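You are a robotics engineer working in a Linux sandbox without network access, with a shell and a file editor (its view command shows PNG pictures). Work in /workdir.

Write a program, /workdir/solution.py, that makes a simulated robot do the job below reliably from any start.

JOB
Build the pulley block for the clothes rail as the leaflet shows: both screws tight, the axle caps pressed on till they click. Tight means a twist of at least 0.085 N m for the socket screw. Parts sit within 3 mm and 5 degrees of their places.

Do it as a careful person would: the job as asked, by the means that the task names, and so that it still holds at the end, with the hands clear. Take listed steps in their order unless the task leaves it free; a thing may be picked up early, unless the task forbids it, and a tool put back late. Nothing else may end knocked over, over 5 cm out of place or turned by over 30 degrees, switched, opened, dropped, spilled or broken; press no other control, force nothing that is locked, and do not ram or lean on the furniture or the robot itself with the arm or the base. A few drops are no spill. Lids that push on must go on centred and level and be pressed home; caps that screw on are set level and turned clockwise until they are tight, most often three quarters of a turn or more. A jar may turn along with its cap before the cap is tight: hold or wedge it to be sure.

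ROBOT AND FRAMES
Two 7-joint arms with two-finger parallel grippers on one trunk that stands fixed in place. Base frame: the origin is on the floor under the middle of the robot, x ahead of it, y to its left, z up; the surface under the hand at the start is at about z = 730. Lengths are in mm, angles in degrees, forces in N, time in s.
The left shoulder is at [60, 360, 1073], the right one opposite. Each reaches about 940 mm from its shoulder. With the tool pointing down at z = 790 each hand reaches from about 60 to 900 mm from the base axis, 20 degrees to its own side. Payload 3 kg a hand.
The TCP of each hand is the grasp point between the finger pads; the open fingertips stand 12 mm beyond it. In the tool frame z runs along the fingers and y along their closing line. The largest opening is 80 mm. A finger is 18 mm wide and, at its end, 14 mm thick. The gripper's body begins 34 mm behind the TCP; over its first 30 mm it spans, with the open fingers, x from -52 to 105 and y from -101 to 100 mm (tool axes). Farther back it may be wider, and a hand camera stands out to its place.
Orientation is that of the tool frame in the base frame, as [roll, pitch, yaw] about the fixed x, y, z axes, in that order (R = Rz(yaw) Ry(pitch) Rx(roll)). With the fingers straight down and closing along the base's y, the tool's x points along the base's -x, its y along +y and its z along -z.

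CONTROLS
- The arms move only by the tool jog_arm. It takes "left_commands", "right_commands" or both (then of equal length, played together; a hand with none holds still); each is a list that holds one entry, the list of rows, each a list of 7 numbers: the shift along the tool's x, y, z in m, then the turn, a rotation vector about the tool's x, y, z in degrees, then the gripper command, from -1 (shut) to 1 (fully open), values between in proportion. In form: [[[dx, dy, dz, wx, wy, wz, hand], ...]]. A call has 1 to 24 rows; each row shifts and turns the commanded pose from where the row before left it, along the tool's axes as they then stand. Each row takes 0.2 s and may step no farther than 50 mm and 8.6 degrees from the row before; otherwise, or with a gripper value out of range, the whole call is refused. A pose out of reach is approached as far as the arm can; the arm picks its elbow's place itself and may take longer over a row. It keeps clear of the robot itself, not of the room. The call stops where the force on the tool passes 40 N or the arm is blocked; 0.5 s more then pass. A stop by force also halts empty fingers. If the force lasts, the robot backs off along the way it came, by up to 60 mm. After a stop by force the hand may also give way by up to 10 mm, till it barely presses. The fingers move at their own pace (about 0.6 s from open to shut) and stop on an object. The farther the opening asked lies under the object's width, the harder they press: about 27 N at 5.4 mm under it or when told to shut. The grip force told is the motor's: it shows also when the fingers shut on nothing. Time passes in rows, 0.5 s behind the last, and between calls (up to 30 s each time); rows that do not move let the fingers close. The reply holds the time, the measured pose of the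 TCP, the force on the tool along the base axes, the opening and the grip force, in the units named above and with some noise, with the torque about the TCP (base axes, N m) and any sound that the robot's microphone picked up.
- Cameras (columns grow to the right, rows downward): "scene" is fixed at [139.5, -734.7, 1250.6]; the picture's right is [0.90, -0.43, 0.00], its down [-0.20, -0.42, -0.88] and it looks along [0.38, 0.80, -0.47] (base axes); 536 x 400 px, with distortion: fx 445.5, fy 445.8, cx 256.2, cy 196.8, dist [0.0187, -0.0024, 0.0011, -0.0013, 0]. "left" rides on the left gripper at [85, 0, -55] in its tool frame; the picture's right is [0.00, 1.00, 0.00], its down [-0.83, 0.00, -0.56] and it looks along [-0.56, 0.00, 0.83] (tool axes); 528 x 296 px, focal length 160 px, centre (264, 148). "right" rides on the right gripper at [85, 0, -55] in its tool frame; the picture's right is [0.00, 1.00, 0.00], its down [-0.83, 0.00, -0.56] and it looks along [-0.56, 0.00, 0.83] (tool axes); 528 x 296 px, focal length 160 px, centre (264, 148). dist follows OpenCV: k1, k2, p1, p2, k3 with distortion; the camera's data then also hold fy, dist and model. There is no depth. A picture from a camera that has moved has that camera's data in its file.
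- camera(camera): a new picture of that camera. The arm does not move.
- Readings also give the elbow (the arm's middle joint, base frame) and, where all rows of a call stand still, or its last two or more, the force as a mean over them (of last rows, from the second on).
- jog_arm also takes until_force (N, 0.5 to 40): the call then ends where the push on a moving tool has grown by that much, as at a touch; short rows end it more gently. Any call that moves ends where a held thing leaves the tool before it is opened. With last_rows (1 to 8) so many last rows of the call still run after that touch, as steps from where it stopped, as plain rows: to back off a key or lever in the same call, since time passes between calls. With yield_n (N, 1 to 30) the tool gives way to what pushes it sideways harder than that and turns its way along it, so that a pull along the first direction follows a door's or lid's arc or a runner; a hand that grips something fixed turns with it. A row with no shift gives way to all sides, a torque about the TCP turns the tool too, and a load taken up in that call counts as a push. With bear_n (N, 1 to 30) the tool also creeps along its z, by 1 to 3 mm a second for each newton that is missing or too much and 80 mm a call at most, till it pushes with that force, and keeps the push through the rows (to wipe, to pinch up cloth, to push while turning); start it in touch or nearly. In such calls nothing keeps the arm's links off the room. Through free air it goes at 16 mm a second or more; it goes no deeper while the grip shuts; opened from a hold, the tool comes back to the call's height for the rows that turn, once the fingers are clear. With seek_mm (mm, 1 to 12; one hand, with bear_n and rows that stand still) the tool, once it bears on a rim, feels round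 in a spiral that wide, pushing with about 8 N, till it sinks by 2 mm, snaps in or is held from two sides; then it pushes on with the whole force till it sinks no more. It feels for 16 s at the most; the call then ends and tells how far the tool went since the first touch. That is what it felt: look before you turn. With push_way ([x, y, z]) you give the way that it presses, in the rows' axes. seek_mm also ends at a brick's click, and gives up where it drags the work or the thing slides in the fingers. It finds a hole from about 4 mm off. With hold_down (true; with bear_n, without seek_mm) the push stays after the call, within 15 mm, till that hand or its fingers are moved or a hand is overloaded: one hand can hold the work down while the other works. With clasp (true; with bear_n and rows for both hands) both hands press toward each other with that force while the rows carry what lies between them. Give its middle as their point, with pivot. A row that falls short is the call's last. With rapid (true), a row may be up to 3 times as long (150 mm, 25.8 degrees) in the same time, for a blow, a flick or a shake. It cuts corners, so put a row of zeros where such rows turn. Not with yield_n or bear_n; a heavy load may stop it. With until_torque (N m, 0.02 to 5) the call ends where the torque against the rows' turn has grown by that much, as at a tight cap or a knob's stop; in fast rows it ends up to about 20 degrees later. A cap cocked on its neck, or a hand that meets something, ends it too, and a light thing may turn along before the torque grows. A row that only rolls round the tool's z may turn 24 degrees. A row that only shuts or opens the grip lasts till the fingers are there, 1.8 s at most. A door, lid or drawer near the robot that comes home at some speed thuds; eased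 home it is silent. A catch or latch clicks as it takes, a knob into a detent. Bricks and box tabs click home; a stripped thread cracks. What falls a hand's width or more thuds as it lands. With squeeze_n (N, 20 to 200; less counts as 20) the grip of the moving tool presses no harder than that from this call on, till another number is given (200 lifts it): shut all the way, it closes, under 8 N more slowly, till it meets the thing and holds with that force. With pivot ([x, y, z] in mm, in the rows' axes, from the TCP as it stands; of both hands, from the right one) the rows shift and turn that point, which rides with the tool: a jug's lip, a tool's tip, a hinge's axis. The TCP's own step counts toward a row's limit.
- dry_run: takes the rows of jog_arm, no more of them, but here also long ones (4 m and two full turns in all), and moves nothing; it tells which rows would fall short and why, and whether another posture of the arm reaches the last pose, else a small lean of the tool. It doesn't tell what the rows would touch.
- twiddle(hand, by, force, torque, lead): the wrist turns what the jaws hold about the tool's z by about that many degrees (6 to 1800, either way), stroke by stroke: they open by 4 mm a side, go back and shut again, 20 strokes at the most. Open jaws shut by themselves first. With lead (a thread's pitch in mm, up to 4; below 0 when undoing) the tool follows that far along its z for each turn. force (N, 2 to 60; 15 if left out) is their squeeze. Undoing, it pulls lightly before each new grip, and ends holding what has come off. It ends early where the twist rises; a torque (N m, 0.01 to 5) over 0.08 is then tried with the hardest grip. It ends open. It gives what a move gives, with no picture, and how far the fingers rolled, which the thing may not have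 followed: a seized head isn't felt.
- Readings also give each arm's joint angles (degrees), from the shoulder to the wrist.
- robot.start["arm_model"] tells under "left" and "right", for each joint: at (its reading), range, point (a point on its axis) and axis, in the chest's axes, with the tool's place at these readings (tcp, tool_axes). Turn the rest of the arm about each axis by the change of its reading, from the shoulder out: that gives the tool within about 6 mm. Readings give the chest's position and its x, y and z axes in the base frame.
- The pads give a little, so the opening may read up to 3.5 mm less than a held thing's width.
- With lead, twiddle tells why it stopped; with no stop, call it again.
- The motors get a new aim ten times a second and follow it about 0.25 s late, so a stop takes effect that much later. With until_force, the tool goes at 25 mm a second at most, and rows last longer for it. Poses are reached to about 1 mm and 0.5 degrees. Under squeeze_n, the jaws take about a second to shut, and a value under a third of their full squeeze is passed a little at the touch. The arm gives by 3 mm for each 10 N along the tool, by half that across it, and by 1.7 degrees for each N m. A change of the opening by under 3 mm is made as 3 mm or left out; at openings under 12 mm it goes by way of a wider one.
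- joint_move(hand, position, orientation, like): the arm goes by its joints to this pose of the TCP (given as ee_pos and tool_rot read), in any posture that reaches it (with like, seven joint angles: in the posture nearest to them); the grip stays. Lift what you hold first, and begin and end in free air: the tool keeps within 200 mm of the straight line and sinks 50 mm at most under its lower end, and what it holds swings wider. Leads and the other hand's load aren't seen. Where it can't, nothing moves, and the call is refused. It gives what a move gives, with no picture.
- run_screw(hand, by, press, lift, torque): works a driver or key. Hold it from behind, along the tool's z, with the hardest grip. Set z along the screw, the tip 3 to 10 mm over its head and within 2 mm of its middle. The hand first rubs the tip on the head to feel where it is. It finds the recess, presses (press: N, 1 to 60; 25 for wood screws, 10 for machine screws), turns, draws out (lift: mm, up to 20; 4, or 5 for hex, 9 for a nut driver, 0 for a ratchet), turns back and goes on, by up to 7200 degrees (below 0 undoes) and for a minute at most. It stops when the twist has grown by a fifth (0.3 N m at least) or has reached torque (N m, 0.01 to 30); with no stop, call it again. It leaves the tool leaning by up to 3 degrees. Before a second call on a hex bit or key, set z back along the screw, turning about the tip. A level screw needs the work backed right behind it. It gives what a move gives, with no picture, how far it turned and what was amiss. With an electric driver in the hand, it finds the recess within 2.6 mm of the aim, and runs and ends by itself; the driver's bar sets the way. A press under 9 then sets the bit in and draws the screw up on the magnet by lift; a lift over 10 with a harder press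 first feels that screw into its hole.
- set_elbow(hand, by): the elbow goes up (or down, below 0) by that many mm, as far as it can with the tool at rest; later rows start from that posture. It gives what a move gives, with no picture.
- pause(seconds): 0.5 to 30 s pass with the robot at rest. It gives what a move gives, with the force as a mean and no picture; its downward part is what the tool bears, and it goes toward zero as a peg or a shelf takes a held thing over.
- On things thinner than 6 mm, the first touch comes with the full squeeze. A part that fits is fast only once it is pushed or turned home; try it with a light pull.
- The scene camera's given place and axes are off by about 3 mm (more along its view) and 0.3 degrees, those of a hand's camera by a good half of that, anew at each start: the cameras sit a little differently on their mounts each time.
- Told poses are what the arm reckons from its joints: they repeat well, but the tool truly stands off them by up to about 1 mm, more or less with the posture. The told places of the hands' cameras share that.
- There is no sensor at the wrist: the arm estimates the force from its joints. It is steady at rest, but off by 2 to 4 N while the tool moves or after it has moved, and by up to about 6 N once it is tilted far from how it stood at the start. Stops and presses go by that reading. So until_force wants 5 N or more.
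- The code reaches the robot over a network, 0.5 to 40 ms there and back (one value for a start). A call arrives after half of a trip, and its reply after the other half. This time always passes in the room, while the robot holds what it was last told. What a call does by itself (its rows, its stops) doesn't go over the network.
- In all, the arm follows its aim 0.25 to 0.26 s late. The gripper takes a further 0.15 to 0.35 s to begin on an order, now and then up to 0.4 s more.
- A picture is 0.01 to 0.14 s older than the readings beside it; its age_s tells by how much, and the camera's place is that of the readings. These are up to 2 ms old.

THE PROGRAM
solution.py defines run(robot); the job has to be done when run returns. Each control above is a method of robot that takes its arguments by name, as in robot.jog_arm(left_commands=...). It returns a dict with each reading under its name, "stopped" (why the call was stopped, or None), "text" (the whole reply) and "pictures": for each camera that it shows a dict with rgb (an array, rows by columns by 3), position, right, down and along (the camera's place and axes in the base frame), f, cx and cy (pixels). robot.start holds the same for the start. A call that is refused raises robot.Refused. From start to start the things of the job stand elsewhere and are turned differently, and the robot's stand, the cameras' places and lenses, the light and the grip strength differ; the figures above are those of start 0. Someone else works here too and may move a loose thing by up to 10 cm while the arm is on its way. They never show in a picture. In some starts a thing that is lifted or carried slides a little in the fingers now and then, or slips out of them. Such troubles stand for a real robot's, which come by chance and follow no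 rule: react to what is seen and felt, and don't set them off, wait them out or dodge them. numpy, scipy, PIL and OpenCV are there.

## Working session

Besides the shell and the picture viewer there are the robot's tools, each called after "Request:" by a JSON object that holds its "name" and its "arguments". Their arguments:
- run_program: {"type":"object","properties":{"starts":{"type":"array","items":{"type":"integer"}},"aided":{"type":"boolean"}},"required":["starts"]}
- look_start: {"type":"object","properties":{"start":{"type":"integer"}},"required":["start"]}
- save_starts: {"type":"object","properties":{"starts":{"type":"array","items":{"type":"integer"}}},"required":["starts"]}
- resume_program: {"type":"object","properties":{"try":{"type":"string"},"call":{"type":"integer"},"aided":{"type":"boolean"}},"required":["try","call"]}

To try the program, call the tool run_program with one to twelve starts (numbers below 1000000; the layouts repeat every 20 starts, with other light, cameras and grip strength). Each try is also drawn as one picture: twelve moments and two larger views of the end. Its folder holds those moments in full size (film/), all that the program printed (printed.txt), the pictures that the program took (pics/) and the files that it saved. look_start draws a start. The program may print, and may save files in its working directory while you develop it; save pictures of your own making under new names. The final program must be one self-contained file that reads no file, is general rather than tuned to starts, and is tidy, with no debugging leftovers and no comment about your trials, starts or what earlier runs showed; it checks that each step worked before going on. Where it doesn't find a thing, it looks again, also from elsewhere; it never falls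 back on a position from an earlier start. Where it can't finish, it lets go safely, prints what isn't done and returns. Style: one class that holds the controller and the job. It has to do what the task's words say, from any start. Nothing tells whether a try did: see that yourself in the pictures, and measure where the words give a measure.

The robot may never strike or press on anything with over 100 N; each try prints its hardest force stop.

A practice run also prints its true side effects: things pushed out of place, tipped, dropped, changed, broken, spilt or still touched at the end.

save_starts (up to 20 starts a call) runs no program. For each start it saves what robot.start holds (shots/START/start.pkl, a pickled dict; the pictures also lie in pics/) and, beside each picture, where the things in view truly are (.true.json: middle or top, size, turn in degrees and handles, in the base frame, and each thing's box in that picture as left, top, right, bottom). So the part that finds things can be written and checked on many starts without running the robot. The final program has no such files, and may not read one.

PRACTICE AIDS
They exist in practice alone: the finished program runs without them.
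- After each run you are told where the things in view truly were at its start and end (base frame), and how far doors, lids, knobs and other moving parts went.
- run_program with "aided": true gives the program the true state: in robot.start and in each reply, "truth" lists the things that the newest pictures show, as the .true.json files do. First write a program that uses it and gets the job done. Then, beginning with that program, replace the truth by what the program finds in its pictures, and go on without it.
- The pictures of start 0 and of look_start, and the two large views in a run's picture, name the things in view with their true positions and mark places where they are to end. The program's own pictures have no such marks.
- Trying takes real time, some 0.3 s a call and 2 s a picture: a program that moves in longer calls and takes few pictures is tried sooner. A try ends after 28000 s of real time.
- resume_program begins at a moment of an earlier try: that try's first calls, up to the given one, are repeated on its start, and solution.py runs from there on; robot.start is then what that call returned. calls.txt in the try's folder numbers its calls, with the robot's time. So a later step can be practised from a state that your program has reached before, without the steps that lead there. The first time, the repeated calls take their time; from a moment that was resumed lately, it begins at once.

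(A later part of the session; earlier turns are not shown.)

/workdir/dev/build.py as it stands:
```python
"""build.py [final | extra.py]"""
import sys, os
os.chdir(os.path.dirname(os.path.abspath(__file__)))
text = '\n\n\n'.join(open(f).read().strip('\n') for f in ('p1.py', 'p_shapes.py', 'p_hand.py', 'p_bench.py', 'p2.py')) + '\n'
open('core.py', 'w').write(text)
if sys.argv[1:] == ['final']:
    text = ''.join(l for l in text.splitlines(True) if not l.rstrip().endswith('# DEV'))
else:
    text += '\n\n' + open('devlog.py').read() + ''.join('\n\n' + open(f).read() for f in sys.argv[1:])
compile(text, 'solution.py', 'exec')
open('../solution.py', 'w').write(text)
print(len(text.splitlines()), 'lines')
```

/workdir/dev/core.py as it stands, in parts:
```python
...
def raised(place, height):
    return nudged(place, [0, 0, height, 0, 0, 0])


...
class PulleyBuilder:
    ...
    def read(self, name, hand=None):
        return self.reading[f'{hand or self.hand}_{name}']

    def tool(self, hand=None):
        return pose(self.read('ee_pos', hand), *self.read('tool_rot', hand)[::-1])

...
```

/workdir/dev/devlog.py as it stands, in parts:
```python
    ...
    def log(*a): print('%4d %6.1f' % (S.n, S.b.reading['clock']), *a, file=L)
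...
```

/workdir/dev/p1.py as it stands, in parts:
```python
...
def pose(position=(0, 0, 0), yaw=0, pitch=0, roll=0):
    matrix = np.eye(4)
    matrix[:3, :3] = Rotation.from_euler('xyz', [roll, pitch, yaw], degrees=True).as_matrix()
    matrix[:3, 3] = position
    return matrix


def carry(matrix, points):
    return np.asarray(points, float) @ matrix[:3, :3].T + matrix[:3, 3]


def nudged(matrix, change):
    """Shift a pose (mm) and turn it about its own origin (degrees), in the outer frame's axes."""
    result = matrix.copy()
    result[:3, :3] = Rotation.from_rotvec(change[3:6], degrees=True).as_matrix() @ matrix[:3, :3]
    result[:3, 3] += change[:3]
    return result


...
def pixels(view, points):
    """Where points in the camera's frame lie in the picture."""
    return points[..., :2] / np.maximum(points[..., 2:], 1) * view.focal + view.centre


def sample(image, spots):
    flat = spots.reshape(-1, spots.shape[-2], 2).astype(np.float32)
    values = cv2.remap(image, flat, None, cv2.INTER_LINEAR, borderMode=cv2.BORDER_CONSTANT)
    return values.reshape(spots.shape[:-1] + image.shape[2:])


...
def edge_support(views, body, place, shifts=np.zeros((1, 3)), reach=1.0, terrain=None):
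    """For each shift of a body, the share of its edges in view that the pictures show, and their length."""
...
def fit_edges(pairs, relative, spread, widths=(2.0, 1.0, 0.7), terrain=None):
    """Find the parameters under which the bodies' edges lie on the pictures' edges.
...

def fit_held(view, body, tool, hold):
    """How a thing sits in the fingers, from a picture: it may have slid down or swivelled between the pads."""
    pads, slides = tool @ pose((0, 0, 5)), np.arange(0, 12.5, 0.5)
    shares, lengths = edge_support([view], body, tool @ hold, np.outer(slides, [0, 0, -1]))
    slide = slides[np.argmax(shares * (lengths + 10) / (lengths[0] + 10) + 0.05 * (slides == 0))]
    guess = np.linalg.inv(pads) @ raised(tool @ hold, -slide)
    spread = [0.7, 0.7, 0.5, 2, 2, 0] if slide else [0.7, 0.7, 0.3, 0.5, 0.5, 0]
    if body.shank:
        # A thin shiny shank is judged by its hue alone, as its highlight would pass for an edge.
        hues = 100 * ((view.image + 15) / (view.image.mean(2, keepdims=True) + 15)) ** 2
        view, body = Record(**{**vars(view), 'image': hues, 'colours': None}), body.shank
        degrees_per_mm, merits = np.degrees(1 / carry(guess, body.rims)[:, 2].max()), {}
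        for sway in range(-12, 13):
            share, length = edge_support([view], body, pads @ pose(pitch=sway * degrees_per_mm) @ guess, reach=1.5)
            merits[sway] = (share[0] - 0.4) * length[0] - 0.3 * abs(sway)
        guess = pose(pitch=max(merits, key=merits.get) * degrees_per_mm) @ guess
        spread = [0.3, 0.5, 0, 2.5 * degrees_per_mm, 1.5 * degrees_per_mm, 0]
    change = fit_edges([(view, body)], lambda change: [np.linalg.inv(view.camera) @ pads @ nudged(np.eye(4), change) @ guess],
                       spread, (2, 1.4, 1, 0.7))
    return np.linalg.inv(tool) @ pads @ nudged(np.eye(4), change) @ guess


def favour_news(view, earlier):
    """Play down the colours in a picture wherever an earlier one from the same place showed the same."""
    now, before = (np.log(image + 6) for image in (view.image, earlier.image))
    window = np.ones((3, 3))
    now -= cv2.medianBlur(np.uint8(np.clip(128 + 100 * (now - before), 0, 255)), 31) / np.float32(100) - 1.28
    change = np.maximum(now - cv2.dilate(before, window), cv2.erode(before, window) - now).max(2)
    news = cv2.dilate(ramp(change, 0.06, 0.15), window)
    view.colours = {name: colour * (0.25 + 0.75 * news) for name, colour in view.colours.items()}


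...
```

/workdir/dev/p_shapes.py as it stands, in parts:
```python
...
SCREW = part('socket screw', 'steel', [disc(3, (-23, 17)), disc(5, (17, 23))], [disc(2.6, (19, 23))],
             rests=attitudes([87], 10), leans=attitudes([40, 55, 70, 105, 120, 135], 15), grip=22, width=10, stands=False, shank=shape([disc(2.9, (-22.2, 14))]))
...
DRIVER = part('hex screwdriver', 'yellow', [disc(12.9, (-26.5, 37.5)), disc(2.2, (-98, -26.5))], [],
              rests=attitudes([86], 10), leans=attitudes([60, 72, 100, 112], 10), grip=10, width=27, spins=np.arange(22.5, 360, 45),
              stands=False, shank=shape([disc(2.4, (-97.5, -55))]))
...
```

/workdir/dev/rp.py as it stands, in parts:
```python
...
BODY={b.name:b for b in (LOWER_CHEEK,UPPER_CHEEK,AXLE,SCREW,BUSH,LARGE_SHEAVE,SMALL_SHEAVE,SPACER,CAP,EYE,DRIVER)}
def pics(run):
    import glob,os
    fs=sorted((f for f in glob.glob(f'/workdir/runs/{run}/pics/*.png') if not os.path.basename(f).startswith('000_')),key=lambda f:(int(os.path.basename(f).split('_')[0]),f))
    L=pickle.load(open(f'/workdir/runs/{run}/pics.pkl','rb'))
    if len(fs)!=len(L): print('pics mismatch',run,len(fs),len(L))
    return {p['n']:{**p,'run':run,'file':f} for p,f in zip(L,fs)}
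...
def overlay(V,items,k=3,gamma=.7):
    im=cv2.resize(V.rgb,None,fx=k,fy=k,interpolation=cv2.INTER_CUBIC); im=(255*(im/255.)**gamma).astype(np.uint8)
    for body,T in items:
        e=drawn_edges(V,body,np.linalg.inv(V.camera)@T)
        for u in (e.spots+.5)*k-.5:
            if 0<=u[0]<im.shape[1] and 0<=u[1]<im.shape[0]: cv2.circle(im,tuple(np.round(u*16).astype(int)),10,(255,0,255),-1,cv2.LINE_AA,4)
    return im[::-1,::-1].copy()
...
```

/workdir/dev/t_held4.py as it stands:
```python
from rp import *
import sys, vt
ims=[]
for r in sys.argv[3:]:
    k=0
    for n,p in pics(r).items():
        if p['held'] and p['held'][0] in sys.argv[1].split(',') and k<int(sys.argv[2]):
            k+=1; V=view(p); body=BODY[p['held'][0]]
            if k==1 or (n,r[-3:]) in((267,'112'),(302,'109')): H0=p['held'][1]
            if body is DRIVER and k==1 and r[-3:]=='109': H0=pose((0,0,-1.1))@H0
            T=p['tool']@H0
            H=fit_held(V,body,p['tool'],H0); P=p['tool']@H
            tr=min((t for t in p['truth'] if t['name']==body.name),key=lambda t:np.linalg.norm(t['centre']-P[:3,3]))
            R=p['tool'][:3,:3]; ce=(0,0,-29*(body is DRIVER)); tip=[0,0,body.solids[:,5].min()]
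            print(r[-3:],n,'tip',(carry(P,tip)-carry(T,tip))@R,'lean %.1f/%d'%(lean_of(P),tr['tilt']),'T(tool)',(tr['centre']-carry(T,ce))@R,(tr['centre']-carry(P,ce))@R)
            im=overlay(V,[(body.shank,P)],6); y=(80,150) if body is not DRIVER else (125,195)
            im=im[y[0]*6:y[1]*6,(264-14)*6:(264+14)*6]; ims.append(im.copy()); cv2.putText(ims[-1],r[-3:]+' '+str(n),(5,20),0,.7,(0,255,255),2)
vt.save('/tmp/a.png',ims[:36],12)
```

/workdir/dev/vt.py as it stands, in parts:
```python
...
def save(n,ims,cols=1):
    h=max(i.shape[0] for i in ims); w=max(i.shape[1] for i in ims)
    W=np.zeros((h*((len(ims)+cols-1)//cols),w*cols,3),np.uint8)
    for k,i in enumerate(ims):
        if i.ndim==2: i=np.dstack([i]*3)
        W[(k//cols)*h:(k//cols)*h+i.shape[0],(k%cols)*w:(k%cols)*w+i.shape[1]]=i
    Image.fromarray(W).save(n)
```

View /tmp/b.png

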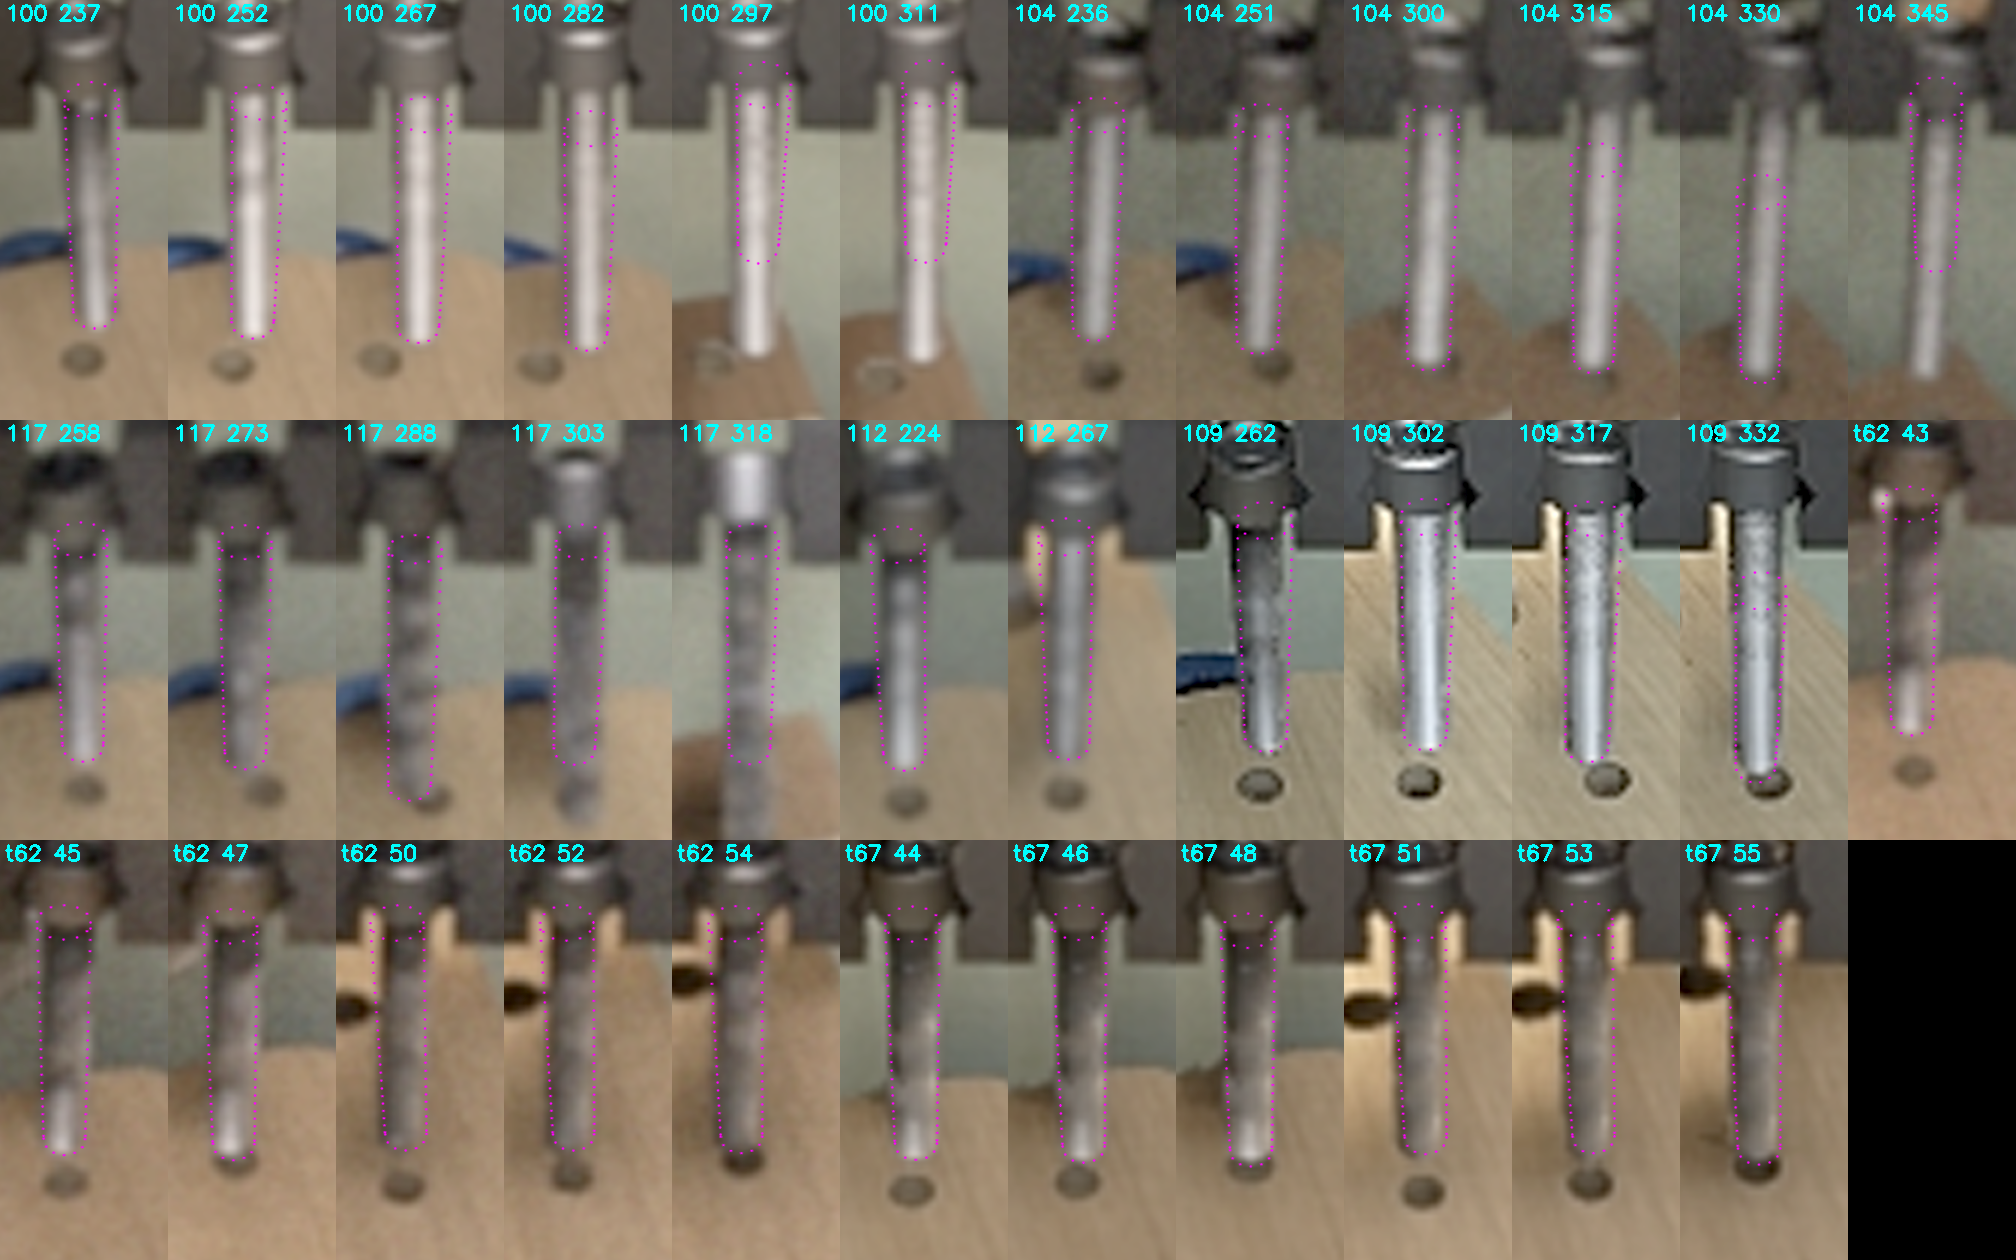

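```bash
cd /workdir/dev; python3 - <<'E'
s=open('p1.py').read()
a=s.index('def fit_held'); b=s.index('def favour_news')
s=s[:a]+'''def fit_held(view, body, tool, hold):
    """How a thing sits in the fingers, from a picture: it may have slid down or tilted between the pads."""
    pads, slides = tool @ pose((0, 0, 5)), np.arange(0, 1 if body is SCREW else 12.5, 0.5)
    shares, lengths = edge_support([view], body, tool @ hold, np.outer(slides, [0, 0, -1]))
    slide = slides[np.argmax(shares * (lengths + 10) / (lengths[0] + 10) + 0.05 * (slides == 0))]
    guess = np.linalg.inv(pads) @ raised(tool @ hold, -slide)
    spread = [0.7, 0.7, 0.5, 2, 2, 0] if slide else [0.7, 0.7, 0.3, 0.5, 0.5, 0]
    if body.shank:
        # A thin shiny shank is judged by its hue alone, as its highlight would pass for an edge.
        hues = 100 * ((view.image + 15) / (view.image.mean(2, keepdims=True) + 15)) ** 2
        view, body = Record(**{**vars(view), 'image': hues, 'colours': None}), body.shank
        sway = np.degrees(2 / carry(guess, body.rims)[:, 2].max())
        spread = [0.3, 0.5, 0, sway, sway, 0]
    change = fit_edges([(view, body)], lambda change: [np.linalg.inv(view.camera) @ pads @ nudged(np.eye(4), change) @ guess],
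                       spread, (2, 1.4, 1, 0.7))
    return np.linalg.inv(tool) @ pads @ nudged(np.eye(4), change) @ guess


'''+s[b:]
s=s.replace("np.arange(0, 1 if body is SCREW else 12.5, 0.5)","np.arange(0, 0.5 if body is SCREW else 12.5, 0.5)")
open('p1.py','w').write(s)
E
python3 build.py; python3 t_held4.py "socket screw" 3 017_start100 017_start104 017_start117 017_start112 017_start109 015_start62 015_start67 | cut -c1-120;  cp /tmp/a.png /tmp/b.png; python3 t_held4.py "hex screwdriver" 6 017_start109 015_start62 015_start67
```

```text
1298 lines
100 237 tip [-0.5 -0.6 -0. ] lean 1.0/3 T(tool) [-0.2 -0.9  0.5] [ 0.  -0.6  0.5]
100 252 tip [ 0.4  0.9 -0. ] lean 2.3/4 T(tool) [ 0.3  0.  -1.1] [ 0.1 -0.4 -1.1]
100 267 tip [ 0.5  1.1 -0. ] lean 4.2/7 T(tool) [ 1.2  0.5 -0.7] [ 0.9 -0.1 -0.7]
104 236 tip [-0.1  0.6 -0. ] lean 0.9/2 T(tool) [-0.1  0.9 -0.2] [-0.1  0.6 -0.2]
104 251 tip [ 0.7  0.8 -0. ] lean 2.2/5 T(tool) [ 0.8  0.5 -0.1] [ 0.5  0.1 -0.1]
104 300 tip [ 0.2  0.5 -0. ] lean 0.5/7 T(tool) [ 1.8  1.  -0.2] [ 1.7  0.7 -0.2]
117 258 tip [-0.2 -0.1 -0. ] lean 0.4/1 T(tool) [ 0.6 -0.2 -0.1] [ 0.7 -0.1 -0.1]
117 273 tip [ 0.2  0.3 -0. ] lean 2.9/5 T(tool) [ 1.6  0.4 -0.6] [ 1.5  0.2 -0.6]
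117 288 tip [ 0.1  1.5 -0. ] lean 5.0/11 T(tool) [ 4.7  0.4 -1.1] [ 4.6 -0.4 -1.1]
112 224 tip [-0.4  0.   0. ] lean 0.5/1 T(tool) [ 0.1  0.3 -0.4] [ 0.3  0.3 -0.4]
112 267 tip [-0.9  0.6 -0. ] lean 1.6/2 T(tool) [ 0.5  1.2 -0.7] [ 0.9  0.9 -0.7]
109 262 tip [-0.9 -0.2 -0. ] lean 1.5/2 T(tool) [ 0.3 -0.8  0.6] [ 0.8 -0.6  0.6]
109 302 tip [-1.   0.7 -0. ] lean 1.4/1 T(tool) [-0.3 -0.4 -0.3] [ 0.2 -0.7 -0.3]
109 317 tip [ 0.1  1.6 -0. ] lean 3.4/4 T(tool) [0.5 0.5 0.2] [ 0.5 -0.4  0.2]
t62 43 tip [-0.7  0.4 -0. ] lean 0.9/2 T(tool) [ 0.8  0.5 -0.3] [ 1.1  0.3 -0.3]
t62 45 tip [-0.4  0.6 -0. ] lean 0.8/2 T(tool) [ 0.7  0.8 -0.3] [ 0.9  0.5 -0.3]
t62 47 tip [ 0.1  0.1 -0. ] lean 0.2/2 T(tool) [ 0.6  0.3 -0.3] [ 0.6  0.3 -0.3]
t67 44 tip [-0.2 -0.1 -0. ] lean 0.4/0 T(tool) [-1.1  1.8 -0.2] [-1.   1.9 -0.2]
t67 46 tip [ 0.2 -0.3  0. ] lean 0.4/0 T(tool) [-0.5  0.8 -0. ] [-0.6  1.  -0. ]
t67 48 tip [0.8 0.  0. ] lean 1.0/0 T(tool) [-0.5  1.3  0.5] [-0.9  1.3  0.5]
109 366 tip [-0.1 -0.2  0. ] lean 0.0/0 T(tool) [ 0.1 -0.3  0. ] [ 0.2 -0.2  0. ]
109 381 tip [-0.1 -0.1  0. ] lean 1.2/1 T(tool) [-0.4  0.4 -0.1] [-0.3  0.5 -0.1]
109 405 tip [-0.3  1.2 -0. ] lean 1.9/2 T(tool) [-0.2 -0.1 -0. ] [-0.1 -0.6 -0. ]
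109 429 tip [-0.2  1.2 -0. ] lean 2.1/2 T(tool) [-0.7  0.4 -0.5] [-0.7 -0.1 -0.5]
109 452 tip [-0.1  2.3  2.5] lean 2.3/2 T(tool) [-0.6  0.4  0.5] [-0.6 -0.5 -2. ]
109 467 tip [-0.1  2.2  2. ] lean 2.6/2 T(tool) [-0.3  0.7 -0.2] [-0.3 -0.2 -2.2]
t62 71 tip [-0.2  0.6 -0. ] lean 0.2/0 T(tool) [0.1 0.3 0.3] [0.2 0.1 0.3]
t62 73 tip [-0.4  0.6 -0. ] lean 0.3/0 T(tool) [-0.1  0.4 -0.2] [ 0.1  0.2 -0.2]
t62 75 tip [-0.2  0.8 -0. ] lean 0.3/0 T(tool) [-0.9 -0.1  0.4] [-0.9 -0.4  0.4]
t67 72 tip [-0.7  0.2  0. ] lean 0.3/0 T(tool) [-1.2  0.7  0.4] [-0.9  0.7  0.4]
t67 74 tip [-0.3  0.2  0. ] lean 0.1/0 T(tool) [-2.   0.3  0.2] [-1.9  0.2  0.2]
t67 76 tip [-0.2  0.2  0. ] lean 0.1/0 T(tool) [-2.4  0.7  0.1] [-2.3  0.6  0.1]
```

View /tmp/a.png

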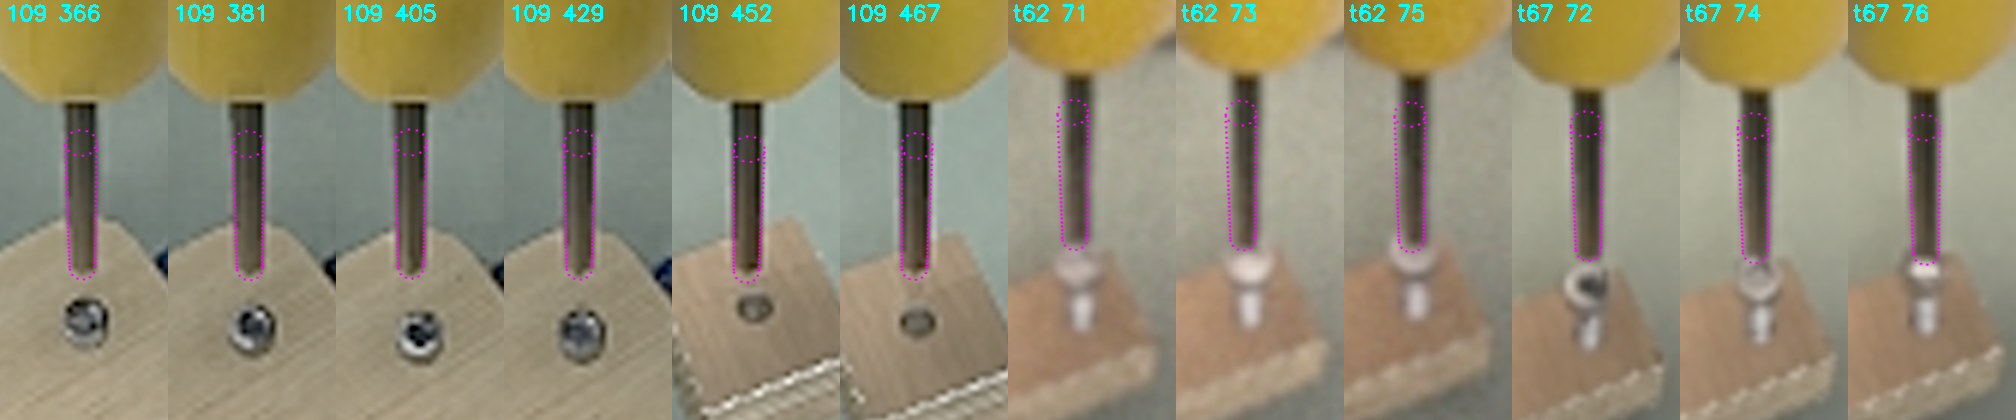

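```bash
cd /workdir/dev; cat > t_tip.py <<'E'
from rp import *
import sys, vt
def fit_tip(view, body, tool, hold):
    logs = np.log(view.image + 6) - np.log(cv2.medianBlur(np.uint8(view.image), 15) + 6.0)
    hue = logs - logs.mean(2, keepdims=True)
    rod = np.tanh(np.hypot(np.linalg.norm(hue, axis=2) / 0.12, logs.mean(2) / 0.5)).astype(np.float32)
    r, end = body.solids[np.argmin(body.solids[:, 5])][[2, 5]]
    place = tool @ hold
    sways = np.array([(x, y, 0) for x in np.arange(-8, 10, .2) for y in np.arange(-4, 4, .2)])
    tips = carry(place, (0, 0, end)) + sways @ tool[:3, :3].T
    to_cam = np.linalg.inv(view.camera)
    spots = pixels(view, carry(to_cam, tips))
    k = view.focal / carry(to_cam, tips[len(tips) // 2])[2]
    # template in pixels: the rod comes from below in the picture
    us, vs = np.meshgrid(np.arange(-6, 6.1, .5), np.arange(-6, 6.1, .5))
    d = np.hypot(us, np.minimum(vs, 0) * SQ) - r * k
    w = -d * np.exp(-0.5 * (d / 1.2) ** 2) * np.where(vs > 0, 0.4, 1)
    w[w > 0] /= w[w > 0].sum(); w[w < 0] /= -w[w < 0].sum()
    sc = sample(rod, spots[:, None] + np.stack([us, vs], -1).reshape(-1, 2)) @ w.ravel()
    b = np.argmax(sc - 0.001 * (sways ** 2).sum(1))
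    return sways[b], sc[b], spots[b], rod
SQ=1.3
ims=[]
for r in sys.argv[3:]:
    k=0
    for n,p in pics(r).items():
        if p['held'] and p['held'][0] in sys.argv[1].split(',') and k<int(sys.argv[2]):
            k+=1; V=view(p); body=BODY[p['held'][0]]
            if k==1 or (n,r[-3:]) in((267,'112'),(302,'109')): H0=p['held'][1]
            if body is DRIVER and k==1 and r[-3:]=='109': H0=pose((0,0,-1.1))@H0
            T=p['tool']@H0
            s,sc,u,rod=fit_tip(V,body,p['tool'],H0)
            tr=min((t for t in p['truth'] if t['name']==body.name),key=lambda t:np.linalg.norm(t['centre']-T[:3,3]))
            R=p['tool'][:3,:3]; ce=(0,0,-29*(body is DRIVER))
            print(r[-3:],n,'tip',s[:2],'%.2f'%sc,'tilt',tr['tilt'],'T(tool)',(tr['centre']-carry(T,ce))@R)
            V.rgb=np.uint8(255*rod[...,None].repeat(3,2)); im=overlay(V,[],6,1); cv2.circle(im,(int((527.5-u[0])*6),int((295.5-u[1])*6)),3,(255,0,255),-1); y=(100,160) if body is not DRIVER else (135,195)
            im=im[y[0]*6:y[1]*6,(264-14)*6:(264+14)*6]; ims.append(im.copy()); cv2.putText(ims[-1],r[-3:]+' '+str(n),(5,20),0,.7,(0,255,255),2)
vt.save('/tmp/a.png',ims[:48],12)
E
python3 t_tip.py "socket screw" 5 017_start100 017_start104 017_start117 017_start112 017_start109 015_start62 015_start67 | cut -c1-120;  cp /tmp/a.png /tmp/b.png; python3 t_tip.py "hex screwdriver" 6 017_start109 015_start62 015_start67; python3 -c "
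import cv2,numpy as np
cv2.imwrite('/tmp/a.png',np.vstack([cv2.imread('/tmp/b.png'),cv2.imread('/tmp/a.png')]))"
```

```text
100 237 tip [-0.8 -1. ] 0.64 tilt 3 T(tool) [-0.2 -0.9  0.5]
100 252 tip [0.8 0.8] 0.60 tilt 4 T(tool) [ 0.3  0.  -1.1]
100 267 tip [1.2 0.8] 0.61 tilt 7 T(tool) [ 1.2  0.5 -0.7]
100 282 tip [3.4 0.8] 0.61 tilt 8 T(tool) [ 1.6  0.1 -0.5]
100 297 tip [5.2 2.6] 0.38 tilt 8 T(tool) [ 2.8 -0.2 -0.9]
104 236 tip [-0.2  0.4] 0.57 tilt 2 T(tool) [-0.1  0.9 -0.2]
104 251 tip [1.4 0.4] 0.52 tilt 5 T(tool) [ 0.8  0.5 -0.1]
104 300 tip [6.2 0.2] 0.53 tilt 7 T(tool) [ 1.8  1.  -0.2]
104 315 tip [8.6 0.6] 0.48 tilt 7 T(tool) [ 2.5  1.  -0.6]
104 330 tip [8.2 0.6] 0.49 tilt 9 T(tool) [ 2.8  1.2 -1. ]
117 258 tip [0.  0.2] 0.56 tilt 1 T(tool) [ 0.6 -0.2 -0.1]
117 273 tip [1.4 0.6] 0.43 tilt 5 T(tool) [ 1.6  0.4 -0.6]
117 288 tip [ 8.6 -0.8] 0.39 tilt 11 T(tool) [ 4.7  0.4 -1.1]
117 303 tip [9.8 0.4] 0.39 tilt 18 T(tool) [ 6.6  0.4 -2.7]
117 318 tip [-1.6 -0.6] 0.19 tilt 30 T(tool) [10.3 -0.1 -4.3]
112 224 tip [-0.2  0.2] 0.61 tilt 1 T(tool) [ 0.1  0.3 -0.4]
112 267 tip [-1.8  1.6] 0.46 tilt 2 T(tool) [ 0.5  1.2 -0.7]
109 262 tip [-1.4 -0.2] 0.63 tilt 2 T(tool) [ 0.3 -0.8  0.6]
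109 302 tip [-1.6  0.2] 0.59 tilt 1 T(tool) [-0.3 -0.4 -0.3]
109 317 tip [0.6 1.2] 0.51 tilt 4 T(tool) [0.5 0.5 0.2]
109 332 tip [7.4 0. ] 0.62 tilt 5 T(tool) [ 1.7  0.3 -0.4]
t62 43 tip [-0.6  0.6] 0.63 tilt 2 T(tool) [ 0.8  0.5 -0.3]
t62 45 tip [-0.4  0.8] 0.57 tilt 2 T(tool) [ 0.7  0.8 -0.3]
t62 47 tip [2.4 0. ] 0.55 tilt 2 T(tool) [ 0.6  0.3 -0.3]
t62 50 tip [-2.2  0. ] 0.57 tilt 2 T(tool) [ 0.8  0.5 -0.4]
t62 52 tip [-2.2  0.4] 0.51 tilt 3 T(tool) [ 0.9  0.5 -0.8]
t67 44 tip [-0.2  0. ] 0.57 tilt 0 T(tool) [-1.1  1.8 -0.2]
t67 46 tip [6.2 0.2] 0.52 tilt 0 T(tool) [-0.5  0.8 -0. ]
t67 48 tip [3.6 0. ] 0.56 tilt 0 T(tool) [-0.5  1.3  0.5]
t67 51 tip [-1.  0.] 0.58 tilt 0 T(tool) [-1.   1.6  0.2]
t67 53 tip [-1.2 -0.4] 0.51 tilt 0 T(tool) [-0.7  1.5  0.2]
109 366 tip [-1.2 -0.6] 0.55 tilt 0 T(tool) [ 0.1 -0.3  0. ]
109 381 tip [-1.4 -0.6] 0.56 tilt 1 T(tool) [-0.4  0.4 -0.1]
109 405 tip [-1.2  0.6] 0.57 tilt 2 T(tool) [-0.2 -0.1 -0. ]
109 429 tip [-1.4  0.8] 0.54 tilt 2 T(tool) [-0.7  0.4 -0.5]
109 452 tip [-0.6  1.6] 0.59 tilt 2 T(tool) [-0.6  0.4  0.5]
109 467 tip [-0.4  1.6] 0.50 tilt 2 T(tool) [-0.3  0.7 -0.2]
t62 71 tip [-2.2  0.2] 0.58 tilt 0 T(tool) [0.1 0.3 0.3]
t62 73 tip [-1.8  0.2] 0.57 tilt 0 T(tool) [-0.1  0.4 -0.2]
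t62 75 tip [-3.2  0. ] 0.54 tilt 0 T(tool) [-0.9 -0.1  0.4]
t67 72 tip [-1.8  0. ] 0.69 tilt 0 T(tool) [-1.2  0.7  0.4]
t67 74 tip [-2.4 -0.2] 0.59 tilt 0 T(tool) [-2.   0.3  0.2]
t67 76 tip [-4.   0.2] 0.54 tilt 0 T(tool) [-2.4  0.7  0.1]
```

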